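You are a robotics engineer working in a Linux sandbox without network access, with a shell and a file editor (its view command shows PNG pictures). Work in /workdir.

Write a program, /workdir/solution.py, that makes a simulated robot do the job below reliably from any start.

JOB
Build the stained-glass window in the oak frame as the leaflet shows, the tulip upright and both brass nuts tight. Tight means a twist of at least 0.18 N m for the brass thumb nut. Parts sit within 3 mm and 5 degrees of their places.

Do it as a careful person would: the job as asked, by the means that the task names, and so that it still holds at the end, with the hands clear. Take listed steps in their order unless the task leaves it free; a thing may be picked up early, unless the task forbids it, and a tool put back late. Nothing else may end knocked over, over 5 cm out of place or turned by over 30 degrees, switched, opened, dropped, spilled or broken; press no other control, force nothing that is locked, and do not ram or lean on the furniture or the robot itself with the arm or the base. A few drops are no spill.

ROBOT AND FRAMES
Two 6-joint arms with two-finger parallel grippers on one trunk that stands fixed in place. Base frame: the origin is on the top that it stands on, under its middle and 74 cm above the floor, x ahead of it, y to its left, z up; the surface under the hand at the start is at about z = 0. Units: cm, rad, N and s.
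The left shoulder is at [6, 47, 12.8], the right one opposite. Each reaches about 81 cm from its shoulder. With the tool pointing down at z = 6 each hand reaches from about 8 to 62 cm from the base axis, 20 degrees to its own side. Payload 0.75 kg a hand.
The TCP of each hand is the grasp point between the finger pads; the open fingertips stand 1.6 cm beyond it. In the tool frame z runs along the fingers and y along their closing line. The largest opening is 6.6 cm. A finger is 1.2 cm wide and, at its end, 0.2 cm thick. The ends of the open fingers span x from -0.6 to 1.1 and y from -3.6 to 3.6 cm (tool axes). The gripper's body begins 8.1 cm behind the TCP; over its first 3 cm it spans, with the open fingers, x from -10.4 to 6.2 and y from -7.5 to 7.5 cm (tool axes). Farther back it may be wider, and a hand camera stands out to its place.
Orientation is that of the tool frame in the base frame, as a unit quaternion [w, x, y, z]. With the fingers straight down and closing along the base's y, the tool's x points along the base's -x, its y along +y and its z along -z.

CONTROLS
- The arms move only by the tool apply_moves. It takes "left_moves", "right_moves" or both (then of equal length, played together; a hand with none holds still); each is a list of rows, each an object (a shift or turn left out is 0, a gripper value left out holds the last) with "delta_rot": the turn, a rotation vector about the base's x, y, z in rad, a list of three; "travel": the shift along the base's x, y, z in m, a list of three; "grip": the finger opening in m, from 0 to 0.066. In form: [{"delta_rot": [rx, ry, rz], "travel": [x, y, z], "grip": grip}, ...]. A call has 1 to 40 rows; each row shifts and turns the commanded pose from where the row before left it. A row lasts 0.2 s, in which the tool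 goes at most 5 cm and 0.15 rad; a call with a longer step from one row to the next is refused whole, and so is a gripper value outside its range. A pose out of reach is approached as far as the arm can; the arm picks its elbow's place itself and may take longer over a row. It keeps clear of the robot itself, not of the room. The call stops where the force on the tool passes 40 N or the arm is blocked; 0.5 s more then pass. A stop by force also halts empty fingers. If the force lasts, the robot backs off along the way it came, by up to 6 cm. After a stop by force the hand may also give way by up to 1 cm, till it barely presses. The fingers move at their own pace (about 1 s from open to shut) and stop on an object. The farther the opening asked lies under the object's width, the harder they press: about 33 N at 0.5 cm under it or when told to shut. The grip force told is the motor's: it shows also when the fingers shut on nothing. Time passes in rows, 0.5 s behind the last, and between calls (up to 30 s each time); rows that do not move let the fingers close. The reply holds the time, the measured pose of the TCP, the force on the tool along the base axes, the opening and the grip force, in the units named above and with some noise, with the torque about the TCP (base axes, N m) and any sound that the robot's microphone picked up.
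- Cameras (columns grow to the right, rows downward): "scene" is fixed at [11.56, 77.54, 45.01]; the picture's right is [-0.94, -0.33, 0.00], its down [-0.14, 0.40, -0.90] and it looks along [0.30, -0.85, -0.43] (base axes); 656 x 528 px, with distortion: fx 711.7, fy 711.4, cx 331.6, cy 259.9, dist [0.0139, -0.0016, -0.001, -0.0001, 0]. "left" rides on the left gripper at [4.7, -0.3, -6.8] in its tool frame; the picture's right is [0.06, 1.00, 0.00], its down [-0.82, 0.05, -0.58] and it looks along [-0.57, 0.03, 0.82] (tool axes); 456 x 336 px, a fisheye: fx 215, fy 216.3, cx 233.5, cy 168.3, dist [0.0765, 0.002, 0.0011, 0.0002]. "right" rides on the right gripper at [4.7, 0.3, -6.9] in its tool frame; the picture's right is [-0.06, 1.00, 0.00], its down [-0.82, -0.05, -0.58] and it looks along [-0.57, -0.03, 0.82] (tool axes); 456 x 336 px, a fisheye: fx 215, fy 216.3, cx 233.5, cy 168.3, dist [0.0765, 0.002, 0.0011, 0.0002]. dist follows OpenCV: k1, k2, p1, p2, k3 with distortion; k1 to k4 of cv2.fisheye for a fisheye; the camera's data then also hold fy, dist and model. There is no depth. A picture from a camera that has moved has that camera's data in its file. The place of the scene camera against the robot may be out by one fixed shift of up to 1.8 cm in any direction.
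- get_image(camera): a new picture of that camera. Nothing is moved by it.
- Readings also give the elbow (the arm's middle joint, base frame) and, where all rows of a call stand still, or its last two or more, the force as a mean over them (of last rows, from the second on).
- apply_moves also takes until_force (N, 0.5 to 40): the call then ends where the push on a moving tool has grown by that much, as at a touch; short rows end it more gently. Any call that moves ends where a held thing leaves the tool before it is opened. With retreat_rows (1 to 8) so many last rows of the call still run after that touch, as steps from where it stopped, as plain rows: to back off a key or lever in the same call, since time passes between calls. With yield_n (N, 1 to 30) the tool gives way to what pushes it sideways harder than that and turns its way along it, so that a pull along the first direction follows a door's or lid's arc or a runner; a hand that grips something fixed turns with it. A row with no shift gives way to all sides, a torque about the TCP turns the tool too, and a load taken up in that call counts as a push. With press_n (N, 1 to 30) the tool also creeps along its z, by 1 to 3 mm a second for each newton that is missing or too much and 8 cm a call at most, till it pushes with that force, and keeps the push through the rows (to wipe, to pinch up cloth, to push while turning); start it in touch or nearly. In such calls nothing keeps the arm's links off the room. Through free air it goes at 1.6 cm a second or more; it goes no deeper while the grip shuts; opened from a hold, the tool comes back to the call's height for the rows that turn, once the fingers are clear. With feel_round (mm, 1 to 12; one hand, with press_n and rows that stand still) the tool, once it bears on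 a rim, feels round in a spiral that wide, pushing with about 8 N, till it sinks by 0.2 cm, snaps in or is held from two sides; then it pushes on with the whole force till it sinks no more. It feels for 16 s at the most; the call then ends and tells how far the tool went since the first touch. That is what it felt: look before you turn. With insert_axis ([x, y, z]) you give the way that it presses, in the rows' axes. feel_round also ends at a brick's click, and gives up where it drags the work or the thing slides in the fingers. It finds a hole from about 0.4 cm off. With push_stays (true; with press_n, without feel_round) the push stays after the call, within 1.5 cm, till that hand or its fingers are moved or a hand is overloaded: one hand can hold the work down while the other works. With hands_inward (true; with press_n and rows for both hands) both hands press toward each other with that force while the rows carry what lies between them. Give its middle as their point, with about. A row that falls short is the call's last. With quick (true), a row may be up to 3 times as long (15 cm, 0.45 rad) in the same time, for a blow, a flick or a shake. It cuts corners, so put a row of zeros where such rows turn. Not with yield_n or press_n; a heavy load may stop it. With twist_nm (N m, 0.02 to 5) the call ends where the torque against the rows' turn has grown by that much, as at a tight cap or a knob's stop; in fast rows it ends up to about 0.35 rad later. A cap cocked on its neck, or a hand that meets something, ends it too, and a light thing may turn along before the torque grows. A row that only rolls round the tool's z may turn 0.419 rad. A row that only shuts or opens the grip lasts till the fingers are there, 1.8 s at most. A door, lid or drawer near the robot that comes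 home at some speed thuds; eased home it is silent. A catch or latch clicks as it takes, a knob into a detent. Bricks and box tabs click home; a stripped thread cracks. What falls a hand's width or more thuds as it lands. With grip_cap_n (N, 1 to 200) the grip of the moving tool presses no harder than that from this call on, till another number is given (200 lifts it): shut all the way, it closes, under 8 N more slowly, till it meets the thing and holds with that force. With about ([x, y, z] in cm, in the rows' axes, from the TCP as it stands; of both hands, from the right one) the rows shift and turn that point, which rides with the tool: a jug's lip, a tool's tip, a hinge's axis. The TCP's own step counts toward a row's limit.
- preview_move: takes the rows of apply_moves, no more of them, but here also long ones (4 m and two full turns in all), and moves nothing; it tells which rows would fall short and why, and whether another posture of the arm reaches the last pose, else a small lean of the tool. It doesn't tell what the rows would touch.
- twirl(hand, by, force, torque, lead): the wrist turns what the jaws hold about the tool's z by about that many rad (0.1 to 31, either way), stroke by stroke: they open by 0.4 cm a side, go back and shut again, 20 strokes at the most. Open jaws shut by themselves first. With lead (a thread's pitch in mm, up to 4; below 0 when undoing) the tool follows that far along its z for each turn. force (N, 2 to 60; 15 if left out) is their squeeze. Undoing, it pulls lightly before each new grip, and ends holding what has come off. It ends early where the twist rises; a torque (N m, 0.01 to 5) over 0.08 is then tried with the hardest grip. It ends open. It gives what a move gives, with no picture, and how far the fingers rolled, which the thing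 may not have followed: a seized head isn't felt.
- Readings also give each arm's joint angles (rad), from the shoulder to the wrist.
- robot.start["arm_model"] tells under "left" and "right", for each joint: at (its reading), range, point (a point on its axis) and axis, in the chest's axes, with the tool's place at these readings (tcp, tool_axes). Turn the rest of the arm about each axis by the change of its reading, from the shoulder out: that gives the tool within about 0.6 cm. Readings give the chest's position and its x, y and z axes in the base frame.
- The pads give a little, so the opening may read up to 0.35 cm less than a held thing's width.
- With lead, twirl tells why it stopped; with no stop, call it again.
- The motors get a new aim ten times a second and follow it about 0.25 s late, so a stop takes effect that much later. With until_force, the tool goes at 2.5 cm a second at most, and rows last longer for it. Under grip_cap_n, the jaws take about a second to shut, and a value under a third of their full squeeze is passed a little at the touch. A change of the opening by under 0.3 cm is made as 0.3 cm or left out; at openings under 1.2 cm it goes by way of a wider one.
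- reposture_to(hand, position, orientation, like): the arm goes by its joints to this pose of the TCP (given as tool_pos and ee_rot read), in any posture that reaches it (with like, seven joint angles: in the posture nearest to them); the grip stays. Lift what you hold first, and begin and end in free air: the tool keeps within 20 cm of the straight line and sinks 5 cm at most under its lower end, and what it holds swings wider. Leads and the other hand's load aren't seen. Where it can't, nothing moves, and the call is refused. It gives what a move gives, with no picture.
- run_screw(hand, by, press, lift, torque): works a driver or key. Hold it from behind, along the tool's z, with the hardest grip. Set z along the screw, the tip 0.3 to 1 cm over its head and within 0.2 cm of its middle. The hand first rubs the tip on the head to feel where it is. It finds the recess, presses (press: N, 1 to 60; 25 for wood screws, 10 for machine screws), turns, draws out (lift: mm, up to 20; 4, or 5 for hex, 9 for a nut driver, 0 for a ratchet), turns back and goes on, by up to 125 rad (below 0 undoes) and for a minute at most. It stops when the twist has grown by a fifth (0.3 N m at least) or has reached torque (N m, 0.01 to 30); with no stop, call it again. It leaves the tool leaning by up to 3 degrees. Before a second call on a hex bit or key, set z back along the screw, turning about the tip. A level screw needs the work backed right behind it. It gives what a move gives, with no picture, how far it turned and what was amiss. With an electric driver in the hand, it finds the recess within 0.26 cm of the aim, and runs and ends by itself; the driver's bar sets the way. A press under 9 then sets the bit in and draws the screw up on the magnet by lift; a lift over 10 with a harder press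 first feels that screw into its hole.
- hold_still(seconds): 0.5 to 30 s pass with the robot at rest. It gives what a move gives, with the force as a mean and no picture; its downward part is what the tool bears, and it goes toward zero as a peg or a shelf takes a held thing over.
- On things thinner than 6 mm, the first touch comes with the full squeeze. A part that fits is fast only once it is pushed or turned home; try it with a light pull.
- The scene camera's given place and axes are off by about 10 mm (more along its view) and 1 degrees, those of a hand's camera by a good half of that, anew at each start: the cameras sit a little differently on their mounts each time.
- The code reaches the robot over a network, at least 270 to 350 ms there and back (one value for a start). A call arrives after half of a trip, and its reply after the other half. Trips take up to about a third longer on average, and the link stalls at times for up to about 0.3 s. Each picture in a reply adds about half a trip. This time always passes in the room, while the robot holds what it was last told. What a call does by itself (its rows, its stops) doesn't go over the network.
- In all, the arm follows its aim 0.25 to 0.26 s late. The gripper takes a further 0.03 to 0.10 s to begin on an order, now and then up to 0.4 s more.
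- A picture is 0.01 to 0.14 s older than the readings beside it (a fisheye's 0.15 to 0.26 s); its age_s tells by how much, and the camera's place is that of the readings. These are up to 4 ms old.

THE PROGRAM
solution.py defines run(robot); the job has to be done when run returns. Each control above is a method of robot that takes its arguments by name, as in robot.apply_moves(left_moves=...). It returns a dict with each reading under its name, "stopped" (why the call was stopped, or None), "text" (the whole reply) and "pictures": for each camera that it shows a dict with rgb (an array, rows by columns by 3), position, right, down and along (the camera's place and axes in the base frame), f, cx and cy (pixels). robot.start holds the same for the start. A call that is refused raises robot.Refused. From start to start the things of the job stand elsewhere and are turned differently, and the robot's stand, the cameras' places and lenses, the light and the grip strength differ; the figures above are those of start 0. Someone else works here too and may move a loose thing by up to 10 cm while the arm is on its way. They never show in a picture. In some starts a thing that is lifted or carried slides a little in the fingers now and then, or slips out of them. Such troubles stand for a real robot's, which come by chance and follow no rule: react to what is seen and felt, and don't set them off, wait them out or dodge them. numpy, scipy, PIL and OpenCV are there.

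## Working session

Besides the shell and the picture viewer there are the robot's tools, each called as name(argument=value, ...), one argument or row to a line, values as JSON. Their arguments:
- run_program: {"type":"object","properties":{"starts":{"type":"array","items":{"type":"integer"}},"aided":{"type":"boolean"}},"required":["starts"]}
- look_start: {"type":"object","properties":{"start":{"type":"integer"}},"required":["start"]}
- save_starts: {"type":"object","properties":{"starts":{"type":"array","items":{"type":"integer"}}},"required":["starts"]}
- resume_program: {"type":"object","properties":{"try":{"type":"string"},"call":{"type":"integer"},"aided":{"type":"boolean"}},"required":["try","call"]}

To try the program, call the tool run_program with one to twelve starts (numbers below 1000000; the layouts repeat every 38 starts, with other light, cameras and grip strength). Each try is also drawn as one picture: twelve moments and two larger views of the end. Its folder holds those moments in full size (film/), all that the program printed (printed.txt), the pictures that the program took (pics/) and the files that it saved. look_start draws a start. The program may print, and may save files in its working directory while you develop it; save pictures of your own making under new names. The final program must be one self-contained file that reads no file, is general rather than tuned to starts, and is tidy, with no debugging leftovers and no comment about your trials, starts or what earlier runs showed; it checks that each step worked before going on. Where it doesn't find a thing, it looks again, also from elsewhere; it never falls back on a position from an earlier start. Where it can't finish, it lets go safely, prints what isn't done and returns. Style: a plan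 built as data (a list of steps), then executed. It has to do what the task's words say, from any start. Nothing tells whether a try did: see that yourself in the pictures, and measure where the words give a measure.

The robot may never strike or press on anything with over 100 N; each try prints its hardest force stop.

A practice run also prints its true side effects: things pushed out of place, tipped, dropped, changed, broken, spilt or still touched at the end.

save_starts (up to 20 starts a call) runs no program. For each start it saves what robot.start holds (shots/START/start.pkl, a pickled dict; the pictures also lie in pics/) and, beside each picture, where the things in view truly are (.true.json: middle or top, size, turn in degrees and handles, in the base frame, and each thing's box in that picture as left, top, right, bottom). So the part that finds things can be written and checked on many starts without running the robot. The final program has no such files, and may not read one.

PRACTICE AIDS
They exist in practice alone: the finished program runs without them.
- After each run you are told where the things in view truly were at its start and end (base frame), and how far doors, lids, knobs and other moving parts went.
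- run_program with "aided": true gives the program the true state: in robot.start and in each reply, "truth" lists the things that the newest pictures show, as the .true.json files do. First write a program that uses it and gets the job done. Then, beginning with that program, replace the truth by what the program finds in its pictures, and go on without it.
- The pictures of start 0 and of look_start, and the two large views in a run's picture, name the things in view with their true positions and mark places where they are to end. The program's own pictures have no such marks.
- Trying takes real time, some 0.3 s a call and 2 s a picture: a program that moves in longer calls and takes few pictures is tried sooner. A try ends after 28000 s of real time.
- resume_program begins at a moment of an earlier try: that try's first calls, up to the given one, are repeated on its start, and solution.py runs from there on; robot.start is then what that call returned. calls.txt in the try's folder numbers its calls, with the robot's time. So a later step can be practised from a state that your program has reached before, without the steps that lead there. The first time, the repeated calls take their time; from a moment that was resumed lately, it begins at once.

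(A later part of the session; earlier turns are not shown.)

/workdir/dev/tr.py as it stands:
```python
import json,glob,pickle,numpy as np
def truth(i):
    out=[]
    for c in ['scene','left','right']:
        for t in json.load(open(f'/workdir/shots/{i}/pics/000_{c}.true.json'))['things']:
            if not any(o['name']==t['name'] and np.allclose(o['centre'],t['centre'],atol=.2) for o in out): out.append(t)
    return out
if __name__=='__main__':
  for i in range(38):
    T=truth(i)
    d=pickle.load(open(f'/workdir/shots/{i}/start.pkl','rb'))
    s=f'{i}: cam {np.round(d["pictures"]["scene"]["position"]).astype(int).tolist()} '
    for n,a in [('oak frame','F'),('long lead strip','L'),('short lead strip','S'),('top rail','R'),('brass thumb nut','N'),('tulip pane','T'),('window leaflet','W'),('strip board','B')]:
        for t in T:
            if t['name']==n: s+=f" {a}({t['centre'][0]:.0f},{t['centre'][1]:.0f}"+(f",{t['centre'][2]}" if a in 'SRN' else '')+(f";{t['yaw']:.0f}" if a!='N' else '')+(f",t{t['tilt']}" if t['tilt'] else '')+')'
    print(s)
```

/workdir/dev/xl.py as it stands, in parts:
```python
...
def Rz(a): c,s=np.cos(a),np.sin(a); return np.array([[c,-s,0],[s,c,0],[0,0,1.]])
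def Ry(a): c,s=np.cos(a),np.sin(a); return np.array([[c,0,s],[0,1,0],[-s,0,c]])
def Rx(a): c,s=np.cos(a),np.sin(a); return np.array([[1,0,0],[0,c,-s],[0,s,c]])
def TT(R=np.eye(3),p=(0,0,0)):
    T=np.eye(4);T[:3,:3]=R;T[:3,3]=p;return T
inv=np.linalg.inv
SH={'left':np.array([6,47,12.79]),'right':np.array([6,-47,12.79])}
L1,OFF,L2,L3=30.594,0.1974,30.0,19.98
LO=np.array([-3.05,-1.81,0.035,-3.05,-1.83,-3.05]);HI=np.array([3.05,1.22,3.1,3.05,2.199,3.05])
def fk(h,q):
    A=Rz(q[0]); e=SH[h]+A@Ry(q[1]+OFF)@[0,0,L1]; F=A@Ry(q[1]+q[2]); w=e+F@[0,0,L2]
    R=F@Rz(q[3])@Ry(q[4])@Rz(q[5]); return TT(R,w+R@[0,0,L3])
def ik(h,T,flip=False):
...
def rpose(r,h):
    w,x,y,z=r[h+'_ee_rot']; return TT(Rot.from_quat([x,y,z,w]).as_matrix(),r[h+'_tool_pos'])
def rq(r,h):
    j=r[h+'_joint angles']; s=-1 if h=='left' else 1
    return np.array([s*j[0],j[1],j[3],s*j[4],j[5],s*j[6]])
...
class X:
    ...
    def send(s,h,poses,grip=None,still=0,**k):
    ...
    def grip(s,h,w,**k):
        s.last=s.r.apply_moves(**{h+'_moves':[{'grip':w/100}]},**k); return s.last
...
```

```bash
cd /workdir; cat > dev/fr2.py <<'E'
import pickle,sys,numpy as np
sys.path.insert(0,'dev')
from xl import *
from scipy.optimize import least_squares
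np.set_printoptions(precision=2,suppress=True,linewidth=200)
def elbow(h,q): return SH[h]+Rz(q[0])@Ry(q[1]+OFF)@[0,0,L1]
def res(q,r,h):
    T=fk(h,q);M=rpose(r,h)
    return np.r_[(q-rq(r,h)),T[:3,3]-M[:3,3],Rot.from_matrix(T[:3,:3]@M[:3,:3].T).as_rotvec(),elbow(h,q)-r[h+'_elbow']]
if __name__=='__main__':
  for st in [0,1,2]:
    d=pickle.load(open('runs/007_start%s/fr.pkl'%st,'rb'))
    for h in SH:
      R=np.array([res(rq(r,h),r,h) for q,r in d])[:,6:]*np.r_[10,10,10,1000,1000,1000,10,10,10]
      print(st,h,R[:48].mean(0),R[:48].std(0)); print('      ',R[48:].mean(0),R[48:].std(0))
  d=pickle.load(open('runs/007_start0/fr.pkl','rb'))
  for q,r in d[:20]: print(r['left_tool_pos'],r['left_elbow'],r['left_joint angles'],r['left_ee_rot'],r['chest position'])
E
python3 dev/fr2.py
```

```text
0 left [ 0.26 -0.15  0.03  0.46  0.51 -0.58  0.4  -0.29  0.09] [0.22 0.21 0.27 1.03 1.34 1.16 0.36 0.25 0.3 ]
       [ 0.39 -0.29 -0.3   0.82  0.68 -0.59  0.57 -0.27 -0.33] [0.26 0.26 0.38 0.9  1.23 1.33 0.35 0.27 0.13]
0 right [ 0.35  0.16  0.05 -0.44  0.23  0.55  0.3   0.19 -0.04] [0.23 0.21 0.29 0.92 1.16 1.34 0.33 0.26 0.28]
       [ 0.27  0.25 -0.02 -0.66  0.    0.75  0.32  0.12 -0.28] [0.24 0.21 0.45 1.18 1.33 1.15 0.42 0.36 0.18]
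1 left [ 0.31 -0.12 -0.05  0.59  0.99 -1.04  0.28 -0.26 -0.05] [0.2  0.23 0.28 1.15 1.23 1.02 0.42 0.37 0.28]
       [ 0.38 -0.22 -0.16  1.03 -0.2  -0.71  0.55 -0.3  -0.15] [0.16 0.21 0.42 1.   1.37 1.09 0.37 0.24 0.09]
1 right [ 0.33  0.16 -0.   -0.46  0.49  0.54  0.29  0.16 -0.  ] [0.2  0.23 0.28 0.88 1.28 1.12 0.35 0.34 0.3 ]
       [ 0.36  0.28 -0.09 -1.13 -0.24  0.56  0.35  0.15 -0.31] [0.22 0.23 0.36 1.09 1.23 1.01 0.3  0.3  0.1 ]
2 left [ 0.28 -0.12 -0.05  0.18  0.74 -0.57  0.38 -0.1  -0.05] [0.2  0.19 0.29 1.06 1.18 1.1  0.34 0.3  0.28]
       [ 0.36 -0.13 -0.16  0.99  0.21 -0.79  0.38 -0.27 -0.25] [0.26 0.21 0.35 1.27 1.43 1.15 0.27 0.35 0.11]
2 right [ 0.31  0.18 -0.   -0.32  0.66  0.75  0.45  0.25  0.09] [0.17 0.17 0.25 0.96 1.2  1.05 0.33 0.33 0.26]
       [ 0.36  0.16 -0.1  -1.04  0.03  0.39  0.33  0.12 -0.25] [0.21 0.2  0.35 0.94 1.23 1.04 0.35 0.3  0.11]
[29.15, 33.93, 31.88] [-0.38, 50.38, 42.49] [0.483, -0.436, 0.0, 1.714, 0.042, 1.606, 0.077] [0.119, 0.203, 0.97, -0.056] [-0.0, 0.0, 12.79]
[29.07, 33.9, 31.99] [-0.38, 50.38, 42.49] [0.483, -0.436, 0.0, 1.71, 0.044, 1.609, 0.073] [0.118, 0.205, 0.97, -0.056] [-0.0, 0.0, 12.79]
[28.98, 34.13, 32.06] [-0.62, 50.41, 42.49] [0.478, -0.44, 0.0, 1.71, 0.044, 1.616, 0.079] [0.117, 0.2, 0.971, -0.056] [-0.0, 0.0, 12.79]
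[28.9, 34.51, 31.92] [-0.8, 50.5, 42.42] [0.473, -0.447, 0.0, 1.719, 0.033, 1.618, 0.099] [0.116, 0.188, 0.974, -0.052] [-0.0, 0.0, 12.79]
[28.62, 34.82, 31.58] [-1.0, 50.59, 42.41] [0.473, -0.457, 0.0, 1.737, 0.026, 1.618, 0.11] [0.112, 0.181, 0.976, -0.047] [-0.0, 0.0, 12.79]
[28.55, 35.21, 31.43] [-1.19, 50.59, 42.29] [0.466, -0.461, 0.0, 1.744, 0.019, 1.621, 0.129] [0.111, 0.168, 0.978, -0.044] [-0.0, 0.0, 12.79]
[28.55, 35.23, 31.41] [-1.19, 50.59, 42.29] [0.466, -0.461, 0.0, 1.745, 0.019, 1.621, 0.129] [0.11, 0.167, 0.979, -0.043] [-0.0, 0.0, 12.79]
[28.61, 35.43, 31.36] [-1.19, 50.59, 42.29] [0.466, -0.461, 0.0, 1.747, 0.009, 1.621, 0.126] [0.111, 0.168, 0.979, -0.039] [-0.0, 0.0, 12.79]
[28.85, 35.7, 31.27] [-1.08, 50.59, 42.29] [0.466, -0.459, 0.0, 1.747, -0.009, 1.618, 0.126] [0.113, 0.167, 0.979, -0.03] [-0.0, 0.0, 12.79]
[29.03, 35.94, 31.21] [-1.09, 50.61, 42.4] [0.466, -0.457, 0.0, 1.747, -0.024, 1.618, 0.12] [0.115, 0.168, 0.979, -0.022] [-0.0, 0.0, 12.79]
[29.23, 36.24, 31.14] [-1.0, 50.59, 42.38] [0.468, -0.457, 0.0, 1.751, -0.042, 1.614, 0.115] [0.118, 0.17, 0.978, -0.013] [-0.0, 0.0, 12.79]
[29.33, 36.37, 31.08] [-1.0, 50.59, 42.38] [0.475, -0.454, 0.0, 1.751, -0.059, 1.614, 0.119] [0.119, 0.171, 0.978, -0.005] [-0.0, 0.0, 12.79]
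[29.51, 36.62, 31.0] [-0.9, 50.6, 42.39] [0.475, -0.454, 0.0, 1.754, -0.075, 1.611, 0.113] [0.121, 0.172, 0.978, 0.002] [-0.0, 0.0, 12.79]
[29.76, 36.79, 30.8] [-0.8, 50.51, 42.4] [0.476, -0.449, 0.0, 1.756, -0.093, 1.607, 0.108] [0.121, 0.174, 0.977, 0.011] [-0.0, 0.0, 12.79]
[29.89, 36.99, 30.65] [-0.8, 50.51, 42.4] [0.48, -0.449, 0.0, 1.763, -0.108, 1.602, 0.108] [0.123, 0.176, 0.977, 0.019] [-0.0, 0.0, 12.79]
[29.9, 36.99, 30.63] [-0.69, 50.5, 42.4] [0.48, -0.447, 0.0, 1.763, -0.11, 1.602, 0.108] [0.123, 0.176, 0.976, 0.019] [-0.0, 0.0, 12.79]
[29.52, 34.91, 29.86] [-0.09, 50.21, 42.61] [0.487, -0.422, 0.0, 1.765, -0.017, 1.595, 0.161] [0.1, 0.161, 0.982, -0.025] [-0.0, 0.0, 12.79]
[29.51, 34.86, 29.81] [0.0, 50.21, 42.61] [0.489, -0.421, 0.0, 1.763, -0.016, 1.595, 0.162] [0.099, 0.161, 0.982, -0.025] [-0.0, 0.0, 12.79]
[29.4, 34.61, 29.83] [0.0, 50.21, 42.61] [0.494, -0.421, 0.0, 1.763, -0.007, 1.595, 0.169] [0.098, 0.16, 0.982, -0.03] [-0.0, 0.0, 12.79]
[29.23, 34.49, 29.73] [0.09, 50.2, 42.59] [0.497, -0.419, 0.0, 1.763, -0.003, 1.6, 0.178] [0.093, 0.158, 0.983, -0.031] [-0.0, 0.0, 12.79]
```

```bash
cd /workdir; cat > dev/fr3.py <<'E'
import pickle,sys,numpy as np
sys.path.insert(0,'dev')
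from xl import *
np.set_printoptions(precision=1,suppress=True,linewidth=200,floatmode='fixed',sign=' ')
d=pickle.load(open('runs/007_start%s/fr.pkl'%sys.argv[1],'rb'));h=sys.argv[2]
pq=None
for q,r in d[:48]:
    qm=rq(r,h); qc=q[h]; c=fk(h,qc)[:3,3]*10; m=np.array(r[h+'_tool_pos'])*10
    if pq is not None: print('dcmd',c-pc,'dm',m-pm,'  dq',(qc-pq)*1000,'dqm',np.round((qm-pqm)*1000).astype(int))
    pq=qc;pc=c;pm=m;pqm=qm
E
python3 dev/fr3.py 1 right
```

```text
dcmd [ 0.0  0.0  0.0] dm [-0.2 -0.4 -0.1]   dq [ 0.0  0.0  0.0  0.0  0.0  0.0] dqm [ 0  0  2 -2  1  0]
dcmd [ 0.8 -0.1 -0.3] dm [-0.6 -0.2 -0.4]   dq [-9.4 -2.2  3.0 10.1 -8.0 17.7] dqm [ 0 -5  4  2 -5 12]
dcmd [ 0.8 -0.1 -0.2] dm [ 1.5 -0.4 -0.7]   dq [-9.4 -2.2  3.0 10.1 -8.0 17.7] dqm [-12   0   3  12  -9  19]
dcmd [ 0.8 -0.1 -0.2] dm [ 0.1  0.0  0.5]   dq [-9.4 -2.2  3.0 10.1 -8.0 17.7] dqm [-7 -4  2  7 -5 25]
dcmd [ 0.8 -0.1 -0.2] dm [ 1.1 -0.3 -0.4]   dq [-9.4 -2.2  3.0 10.1 -8.0 17.7] dqm [-12  -3   3  14  -8  14]
dcmd [ 0.0  0.0  0.0] dm [-0.1  0.0 -0.1]   dq [ 0.0  0.0  0.0  0.0  0.0  0.0] dqm [ 0  0  2  0 -2  0]
dcmd [-1.5  2.1  0.4] dm [-0.6  1.1 -0.1]   dq [ 2.3 -1.1 -1.0  9.9  1.9 -1.3] dqm [ 2  0  0  2  0  5]
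dcmd [-1.6  2.1  0.4] dm [-1.6  2.7  0.7]   dq [ 2.3 -1.1 -1.0  9.9  1.9 -1.3] dqm [ 0 -4  0 18  0 -5]
dcmd [-1.6  2.1  0.4] dm [-2.8  2.5 -0.3]   dq [ 2.3 -1.1 -1.0  9.9  1.9 -1.3] dqm [ 3  0  0 12  5 -4]
dcmd [-1.6  2.1  0.4] dm [-1.6  2.1  1.1]   dq [ 2.3 -1.1 -1.0  9.9  1.9 -1.3] dqm [ 7 -3  0  3  0  7]
dcmd [-1.6  2.1  0.5] dm [-1.0  1.9  0.2]   dq [ 2.3 -1.1 -1.0  9.9  1.9 -1.3] dqm [ 4 -2  0  6 -2  0]
dcmd [-1.6  2.1  0.5] dm [-1.2  1.7 -0.4]   dq [ 2.3 -1.1 -1.0  9.9  1.9 -1.3] dqm [-2  0  0 14  4 -5]
dcmd [-1.6  2.1  0.5] dm [-2.2  1.9  0.5]   dq [ 2.3 -1.1 -1.0  9.9  1.9 -1.3] dqm [-2 -2  0 15  1 -7]
dcmd [-1.6  2.1  0.5] dm [-1.9  1.7  0.0]   dq [ 2.3 -1.1 -1.0  9.9  1.9 -1.3] dqm [ 7  0  0  4  6  7]
dcmd [ 0.0  0.0  0.0] dm [-0.4  0.3  0.4]   dq [ 0.0  0.0  0.0  0.0  0.0  0.0] dqm [ 0 -1  0  1  0  0]
dcmd [ 5.6 -5.3 -5.9] dm [ 4.5 -6.1 -0.7]   dq [  4.6   8.7  13.0 -42.7 -12.3 -26.3] dqm [ -3   0   4 -33  -9 -31]
dcmd [ 0.0  0.0  0.0] dm [ 0.0 -0.1 -0.1]   dq [ 0.0  0.0  0.0  0.0  0.0  0.0] dqm [ 0  0  0  0  0  0]
dcmd [-2.9 -0.2  0.0] dm [-2.0  0.8 -1.0]   dq [ -6.0  -2.7   0.2  14.1  11.0 -11.2] dqm [ 0  0  3  7  5 -7]
dcmd [-2.9 -0.1  0.1] dm [-1.4  0.4 -2.1]   dq [ -6.0  -2.7   0.2  14.1  11.0 -11.2] dqm [ -7   0   5  16   4 -14]
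dcmd [-2.9 -0.1  0.1] dm [-3.4 -0.1 -0.1]   dq [ -6.0  -2.7   0.2  14.1  11.0 -11.2] dqm [-4 -4  0 10 10 -7]
dcmd [-2.9 -0.1  0.2] dm [-3.1 -0.6 -0.6]   dq [ -6.0  -2.7   0.2  14.1  11.0 -11.2] dqm [ -5   0   2  13  16 -13]
dcmd [ 0.0  0.0  0.0] dm [-0.2 -0.1  0.0]   dq [ 0.0  0.0  0.0  0.0  0.0  0.0] dqm [ 0  0  0  0  0  0]
dcmd [ 2.4  1.7 -0.5] dm [ 1.1  1.3  0.3]   dq [  0.2   4.2  -0.4   2.0 -10.9   0.2] dqm [-3  0  0  5 -9 -1]
dcmd [ 2.4  1.7 -0.4] dm [ 0.8  0.3 -0.6]   dq [  0.2   4.2  -0.4   2.0 -10.9   0.2] dqm [ 1  2  0  0 -2  1]
dcmd [ 2.4  1.7 -0.4] dm [ 2.0  2.1  0.3]   dq [  0.2   4.2  -0.4   2.0 -10.9   0.2] dqm [  0   2   0   5 -10   0]
dcmd [ 2.4  1.7 -0.4] dm [ 2.6  2.2  0.0]   dq [  0.2   4.2  -0.4   2.0 -10.9   0.2] dqm [  0   3   0   5 -14   0]
dcmd [ 2.4  1.7 -0.4] dm [ 1.7  1.2 -1.6]   dq [  0.2   4.2  -0.4   2.0 -10.9   0.2] dqm [ 0  7  0  0 -5  0]
dcmd [ 2.4  1.7 -0.4] dm [ 2.7  1.9 -0.6]   dq [  0.2   4.2  -0.4   2.0 -10.9   0.2] dqm [ -1   5   0   6 -12   0]
dcmd [ 2.4  1.7 -0.4] dm [ 2.3  1.4  0.5]   dq [  0.2   4.2  -0.4   2.0 -10.9   0.2] dqm [  0   0  -2   0 -13   0]
dcmd [ 2.3  1.7 -0.4] dm [ 3.0  2.3 -0.3]   dq [  0.2   4.2  -0.4   2.0 -10.9   0.2] dqm [  0   4   0   5 -15   0]
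dcmd [ 0.0  0.0  0.0] dm [ 0.1  0.1  0.0]   dq [ 0.0  0.0  0.0  0.0  0.0  0.0] dqm [ 0  2  0  0  0  0]
dcmd [ -3.3 -16.5  -4.1] dm [ -2.9 -16.6  -5.8]   dq [  36.7   14.8   -8.7 -114.9   74.2  -43.3] dqm [  33   15   -3 -114   69  -41]
dcmd [ 0.0  0.0  0.0] dm [ 0.1  0.0  0.1]   dq [ 0.0  0.0  0.0  0.0  0.0  0.0] dqm [ 0  0 -2  0  0 -6]
dcmd [ 2.5 -1.4  4.9] dm [ 2.5 -0.4  2.7]   dq [ -2.0 -10.6  -4.0  -9.6 -15.2   8.4] dqm [ 0  0 -7 -8 -5  7]
dcmd [ 2.4 -1.4  5.1] dm [ 2.8 -0.4  4.0]   dq [ -2.0 -10.6  -4.0  -9.6 -15.2   8.4] dqm [  0  -8  -2  -7 -21   4]
dcmd [ 2.3 -1.5  5.2] dm [ 3.0 -1.5  4.7]   dq [ -2.0 -10.6  -4.0  -9.6 -15.2   8.4] dqm [ -4  -7  -5 -11 -12   5]
dcmd [ 2.2 -1.6  5.3] dm [ 2.3 -1.9  6.0]   dq [ -2.0 -10.6  -4.0  -9.6 -15.2   8.4] dqm [ -3 -14  -5  -5 -17   5]
dcmd [ 0.0  0.0  0.0] dm [ 0.4  0.0  0.5]   dq [ 0.0  0.0  0.0  0.0  0.0  0.0] dqm [ 0  0  0 -2 -2  2]
dcmd [-1.2  1.3 -2.4] dm [-1.2  1.2  0.1]   dq [ 1.3  3.4  3.1  6.7  4.2 -4.5] dqm [ 3 -2  0  2  2  2]
dcmd [-1.2  1.3 -2.4] dm [-0.8 -0.4 -0.2]   dq [ 1.3  3.4  3.1  6.7  4.2 -4.5] dqm [ 0  0  0  0  5  0]
dcmd [-1.2  1.3 -2.4] dm [-1.6  2.1 -0.7]   dq [ 1.3  3.4  3.1  6.7  4.2 -4.5] dqm [ 2  2  0 12  3 -9]
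dcmd [-1.2  1.2 -2.3] dm [-1.0  1.1 -0.9]   dq [ 1.3  3.4  3.1  6.7  4.2 -4.5] dqm [-4  0  2 11  2 -9]
dcmd [-1.3  1.2 -2.3] dm [-1.5  1.2 -3.0]   dq [ 1.3  3.4  3.1  6.7  4.2 -4.5] dqm [ 7  3  5  0  4  2]
dcmd [-1.3  1.2 -2.3] dm [-1.4  1.7 -1.8]   dq [ 1.3  3.4  3.1  6.7  4.2 -4.5] dqm [ 0  0  3  8  1 -3]
dcmd [-1.3  1.2 -2.3] dm [-0.7  1.4 -3.0]   dq [ 1.3  3.4  3.1  6.7  4.2 -4.5] dqm [ 2  9  2  7  7 -4]
dcmd [-1.3  1.2 -2.2] dm [-2.4  0.3 -2.3]   dq [ 1.3  3.4  3.1  6.7  4.2 -4.5] dqm [ 2  3  4  7  9 -3]
dcmd [ 0.0  0.0  0.0] dm [ 0.0  0.0 -0.2]   dq [ 0.0  0.0  0.0  0.0  0.0  0.0] dqm [ 0  0  0  0  0  0]
```

```bash
cd /workdir; cat dev/sheet.py dev/zoom.py; python3 dev/sheet.py 006_start0 0.8 3 0 1 2 3 4 6
```

```text
import sys,pickle,cv2,numpy as np
run=sys.argv[1]; s=float(sys.argv[2]); n=int(sys.argv[3]); ids=[int(a) for a in sys.argv[4:]]
L=pickle.load(open(f'{run}/log.pkl','rb'))
ims=[]
for i in ids or range(len(L)):
    im=cv2.resize(np.ascontiguousarray(L[i]['pic']['rgb'][:,:,::-1]),None,fx=s,fy=s,interpolation=cv2.INTER_CUBIC)
    cv2.putText(im,f"{i} {L[i]['tag']}",(5,20),0,0.6,(0,0,255),2); ims.append(im)
H=max(i.shape[0] for i in ims);W=max(i.shape[1] for i in ims)
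ims=[cv2.copyMakeBorder(i,0,H-i.shape[0],0,W-i.shape[1],0) for i in ims]
while len(ims)%n: ims.append(ims[0]*0)
cv2.imwrite('/workdir/tmp/s.png',np.vstack([np.hstack(ims[i:i+n]) for i in range(0,len(ims),n)]))
import sys,pickle,cv2,numpy as np
# usage: run size scale ncol  idx,x,y ...
run=sys.argv[1]; w=int(sys.argv[2]); s=int(sys.argv[3]); n=int(sys.argv[4])
L=pickle.load(open(f'{run}/log.pkl','rb'))
ims=[]
for a in sys.argv[5:]:
    i,x,y=[int(b) for b in a.split(',')]
    im=cv2.copyMakeBorder(np.ascontiguousarray(L[i]['pic']['rgb'][:,:,::-1]),w,w,w,w,0)[y+w-w//2:y+2*w-w//2,x+w-w//2:x+2*w-w//2]
    im=(255*(im/255.)**.7).astype(np.uint8)
    im=cv2.resize(im,None,fx=s,fy=s,interpolation=cv2.INTER_CUBIC)
    cv2.putText(im,f"{i} @{x-w//2},{y-w//2}",(5,20),0,0.6,(0,0,255),2); ims.append(im)
while len(ims)%n: ims.append(ims[0]*0)
cv2.imwrite('/workdir/tmp/z.png',np.vstack([np.hstack(ims[i:i+n]) for i in range(0,len(ims),n)]))Traceback (most recent call last):
  File "/workdir/dev/sheet.py", line 3, in <module>
    L=pickle.load(open(f'{run}/log.pkl','rb'))
                  ~~~~^^^^^^^^^^^^^^^^^^^^^^^
FileNotFoundError: [Errno 2] No such file or directory: '006_start0/log.pkl'
```

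View /workdir/tmp/s.png

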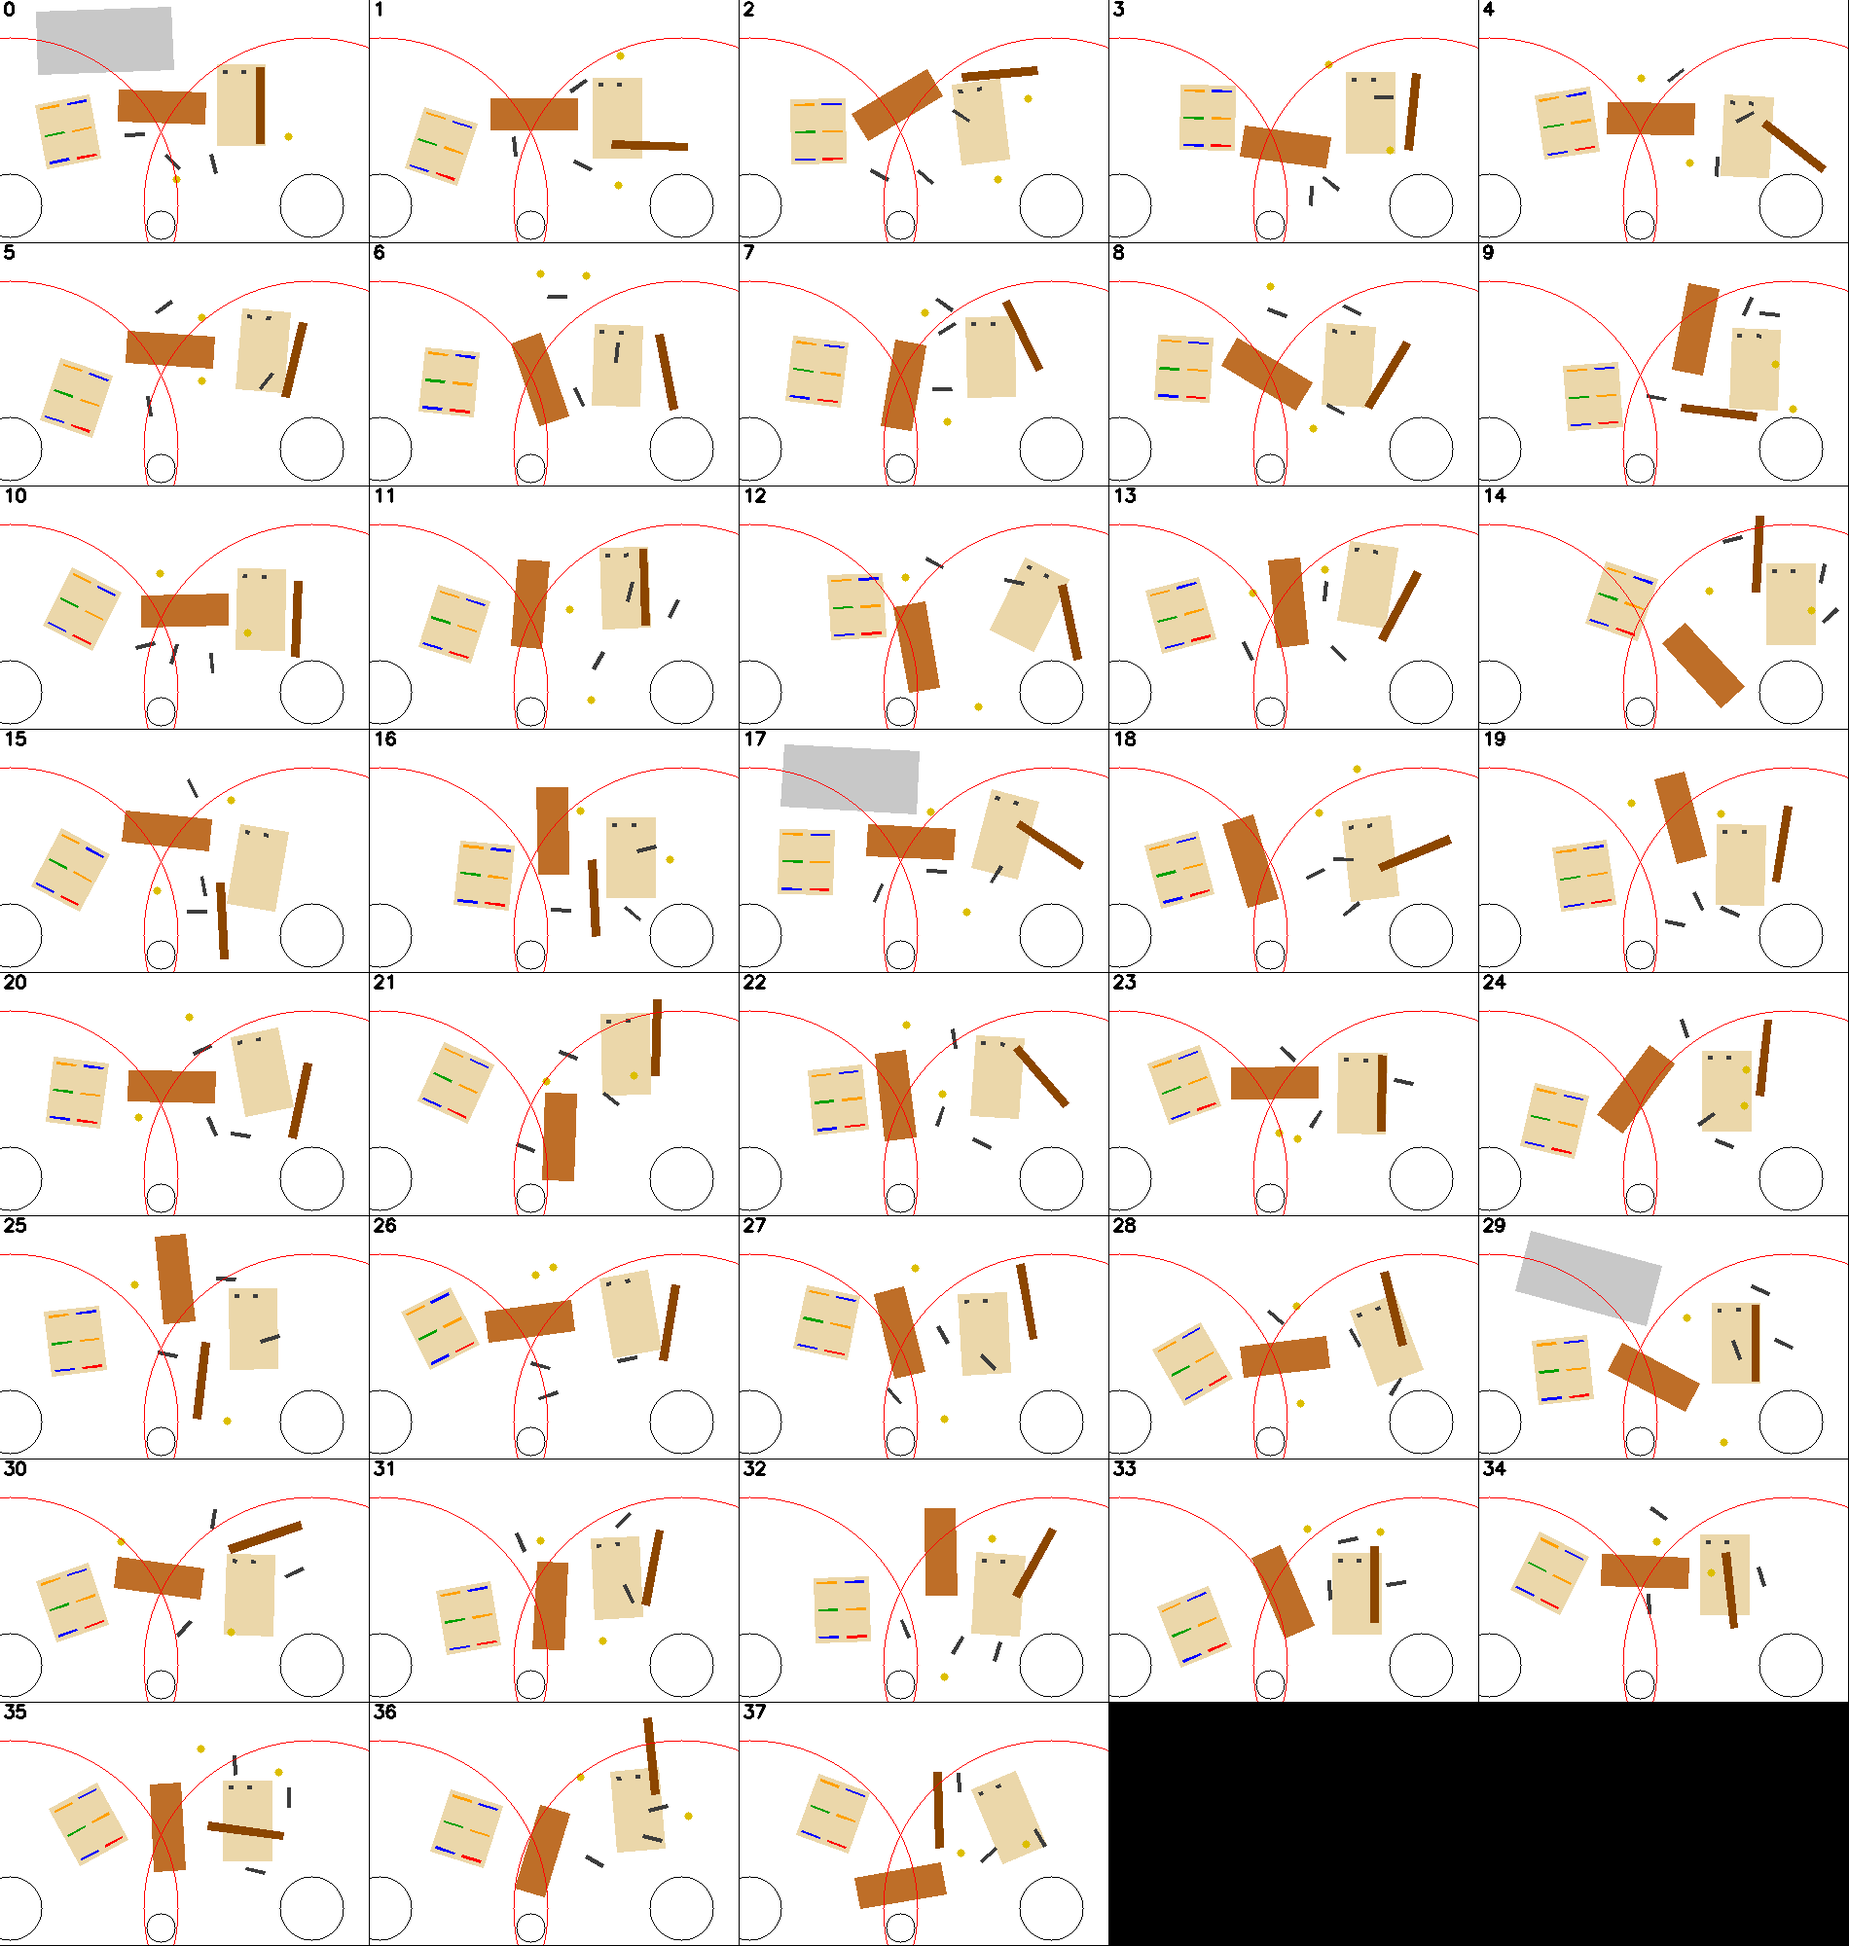

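```bash
cd /workdir; python3 dev/sheet.py runs/006_start0 0.9 3 0 1 2 3 4 6
```

```text
(no output)
```

View /workdir/tmp/s.png

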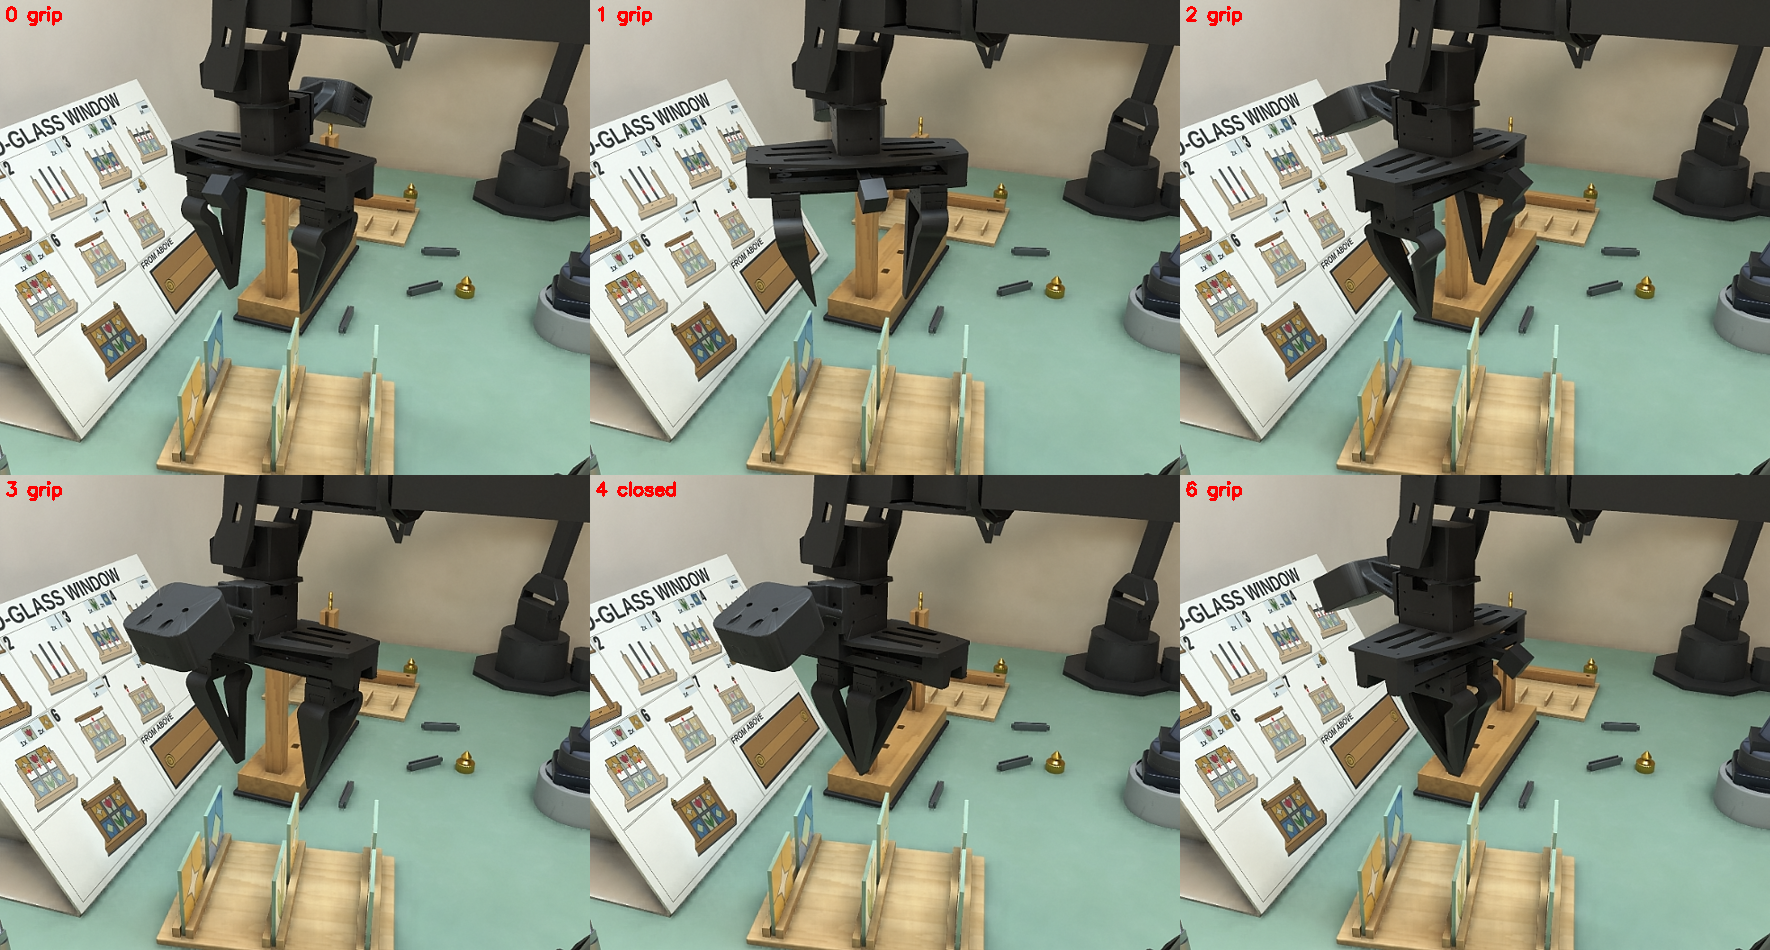

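```bash
mkdir -p /workdir/src; cd /workdir
cat > dev/ex.py <<'E'
"""exploration helpers: conservative collision check and look-at moves"""
from xl import *
D=np.radians
def unit(v): return np.asarray(v,float)/np.linalg.norm(v)
GS=np.array([[0,y,0,1.7] for y in(-3.4,3.4)]+[[x,y,-3,1.8] for y in(-4,4) for x in(-1,1)]+[[x,y,-6,2] for y in(-4.5,4.5) for x in(-2,2)]+[[x,y,-9.7,2.3] for y in(-6,-3,0,3,6) for x in(-2,2)]+[[5.2,0,-7.3,1.7],[-8.3,0,-13.3,3.6],[-4,0,-14.5,3],[0,0,-14,3.5],[0,0,-19,4]])
def spheres(h,q):
    T=fk(h,q);e=SH[h]+Rz(q[0])@Ry(q[1]+OFF)@[0,0,L1];w=T[:3,3]-T[:3,2]*L3
    return np.r_[np.c_[GS[:,:3]@T[:3,:3].T+T[:3,3],GS[:,3]],[[*(e+(w-e)*t),4.5] for t in np.linspace(0,1,7)]]
class E(X):
    def __init__(s,robot):
        super().__init__(robot);s.things=[];s.note(robot.start.get('truth'));s.t0=time.time()
    def note(s,tr):
        if isinstance(tr,dict): tr=tr.get('things',[])
        for t in tr or []:
            o=[o for o in s.things if o['name']==t['name'] and np.allclose(o['centre'],t['centre'],atol=2)]
            if o: o[0].update(t)
            else: s.things.append(dict(t))
    def get(s,name): return [t for t in s.things if t['name']==name]
    def pic(s,c,tag=''):
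        r=s.r.get_image(camera=c); p=r['pictures'][c]; s.note(r.get('truth'))
        s.log.append(dict(tag=tag,cam=c,pic=p,read={k:v for k,v in s.last.items() if k not in('pictures','truth')},truth=r.get('truth'),cmd=dict(s.cmd)));return p
    def save(s): pickle.dump(s.log,open('log.pkl','wb'))
    def clear(s,h,q):
        S=spheres(h,q);d=(S[:,2]-S[:,3]).min()
        bx=[(t['centre'],t['size'],t['yaw']) for t in s.things]+[([-2,0,40],[12,11,80],0),([35,62,11],[50,30,22],0),([6,47,7],[18,18,14],0),([6,-47,7],[18,18,14],0)]
        if not s.get('window leaflet'): bx.append(([57,22,13.3],[26,50,26.6],0))
        for c,z,y in bx:
            L=np.abs((S[:,:3]-c)@Rz(D(y)))-np.array(z)/2
            d=min(d,(np.linalg.norm(np.maximum(L,0),axis=1)+np.minimum(L.max(1),0)-S[:,3]).min())
        o='left' if h=='right' else 'right';qo=ik(o,s.cmd[o])
        if qo is None: qo=rq(s.last,o)
        O=spheres(o,qo)
        return min(d,(np.linalg.norm(S[:,None,:3]-O[None,:,:3],axis=2)-S[:,None,3]-O[None,:,3]).min()-1)
    def free(s,h,a,b,m):
        n=int(np.abs(b-a).max()/.06)+1
        return all(s.clear(h,a+(b-a)*i/n)>m for i in range(1,n+1))
    def goq(s,h,b,m=2.,**k):
        a=ik(h,s.cmd[h])
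        if a is None: a=rq(s.last,h)
        m=min(m,s.clear(h,a)-.1);rng=np.random.default_rng(0)
        path=None
        if s.free(h,a,b,m): path=[b]
        else:
            for i in range(150):
                up=np.array([0,-1,-.3,0,.5,0])*rng.uniform(.1,.8)
                c=np.clip(a+up+rng.normal(0,.1,6),LO+.02,HI-.02);d=np.clip(b+up+rng.normal(0,.1,6),LO+.02,HI-.02)
                if s.free(h,a,c,m) and s.free(h,d,b,m) and s.free(h,c,d,m): path=[c,d,b];break
        if path is None: return False
        P=[]
        for b in path:
            n=1
            while True:
                Q=[fk(h,a+(b-a)*i/n) for i in range(n+1)]
                if all(np.linalg.norm(r['travel'])<.04 and np.linalg.norm(r['delta_rot'])<.14 for r in map(row,Q[:-1],Q[1:])): break
                n+=1
            P+=Q[1:];a=b
        s.send(h,P,still=3,**k);return True
    def viewq(s,h,tg,az,el,dist,roll,m=2.5,up=12):
        z=-np.array([np.cos(az)*np.cos(el),np.sin(az)*np.cos(el),np.sin(el)]);x=unit(np.cross(z,[0,0,1]));R=np.c_[x,np.cross(z,x),z]@Rz(roll)@Rx(-D(up))
        q=ik(h,TT(R,np.array(tg)-z*dist)@inv(s.mount[h]))
        if q is None or q[4]<.3 or q[2]<.35 or np.abs(q[[3,5]]).max()>2.9 or s.clear(h,q)<m: return None
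        return q
    def views(s,h,tg,n,dist,el,rng,tag,roll=180):
        Q=[]
        for i in range(4000):
            q=s.viewq(h,tg,rng.uniform(0,7),D(rng.uniform(*el)),rng.uniform(*dist),D(rng.uniform(-roll,roll)))
            if q is not None: Q.append(q)
            if len(Q)>n*5: break
        if not Q: print('no view',tag);return
        Q=np.array(Q);pick=[0]
        while len(pick)<min(n,len(Q)): pick.append(np.min([np.linalg.norm((Q-Q[j])*[2,2,2,1,1,.5],axis=1) for j in pick],0).argmax())
        cur=rq(s.last,h)
        while pick:
            j=min(pick,key=lambda j:np.abs(Q[j]-cur).max());pick.remove(j)
            if s.goq(h,Q[j]): s.pic(h,tag);cur=Q[j]
    def park(s,h):
        g=1 if h=='left' else -1
        return s.goq(h,ik(h,TT(Rz(-g*.3)@Ry(np.pi-.3),[30,g*42,31])))
E
cat > solution.py <<'E'
import sys; sys.path.insert(0,'/workdir/dev')
from ex import *
from tr import truth
def at(p,yaw,lean=0,roll=0): return TT(Rz(D(yaw))@Ry(np.pi-D(lean))@Rz(D(roll)),p)
def run(robot):
    x=E(robot); n=int(os.getcwd().split('start')[-1]); rng=np.random.default_rng(n)
    x.note(truth(n%38))
    try:
        x.park('left');x.park('right')
        if n==0:
            x.pic('scene','bg')
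            z=unit([-.14,.4,-.9]);xx=unit(np.cross([0,1,0],z));R=np.c_[xx,np.cross(z,xx),z]
            q=ik('left',TT(R,[25,39,21]));print(q)
            for w,rolls in (6.6,np.linspace(-2.9,2.9,21)),(0.4,np.linspace(2.9,-2.9,21)):
                x.grip('left',w)
                for r in rolls:
                    q[5]=r;x.goq('left',q.copy(),m=-1);x.pic('scene','turn')
            for w in (0,1,2,3,4.5,6.6): x.grip('left',w);x.pic('left','own')
            x.park('left')
        elif n==38:
            c=np.mean([t['centre'] for t in x.things if 'pane' in t['name']],0)
            x.views('left',c,12,(17,26),(25,85),rng,'rack',60);x.park('left')
            t=x.get('top rail')[0]
            x.views('right',t['centre'],6,(14,20),(35,85),rng,'rail',60)
            c=np.mean([t['centre'] for t in x.get('long lead strip')],0)
            x.views('right',c+[-6,-1,-7],8,(18,27),(30,85),rng,'board',60)
            for t in x.get('brass thumb nut')[:1]: x.views('right',t['centre'],5,(11,14),(25,85),rng,'nut',60)
            for t in x.get('short lead strip')[1:2]: x.views('right',t['centre'],8,(11,14),(25,85),rng,'short',60)
        else:
            c=np.array(x.get('oak frame')[0]['centre'])
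            for h in SH:
                x.views(h,c,22,(22,42),(15,80),rng,'frame');x.park(h)
    finally: x.save()
E
```

```text
(no output)
```

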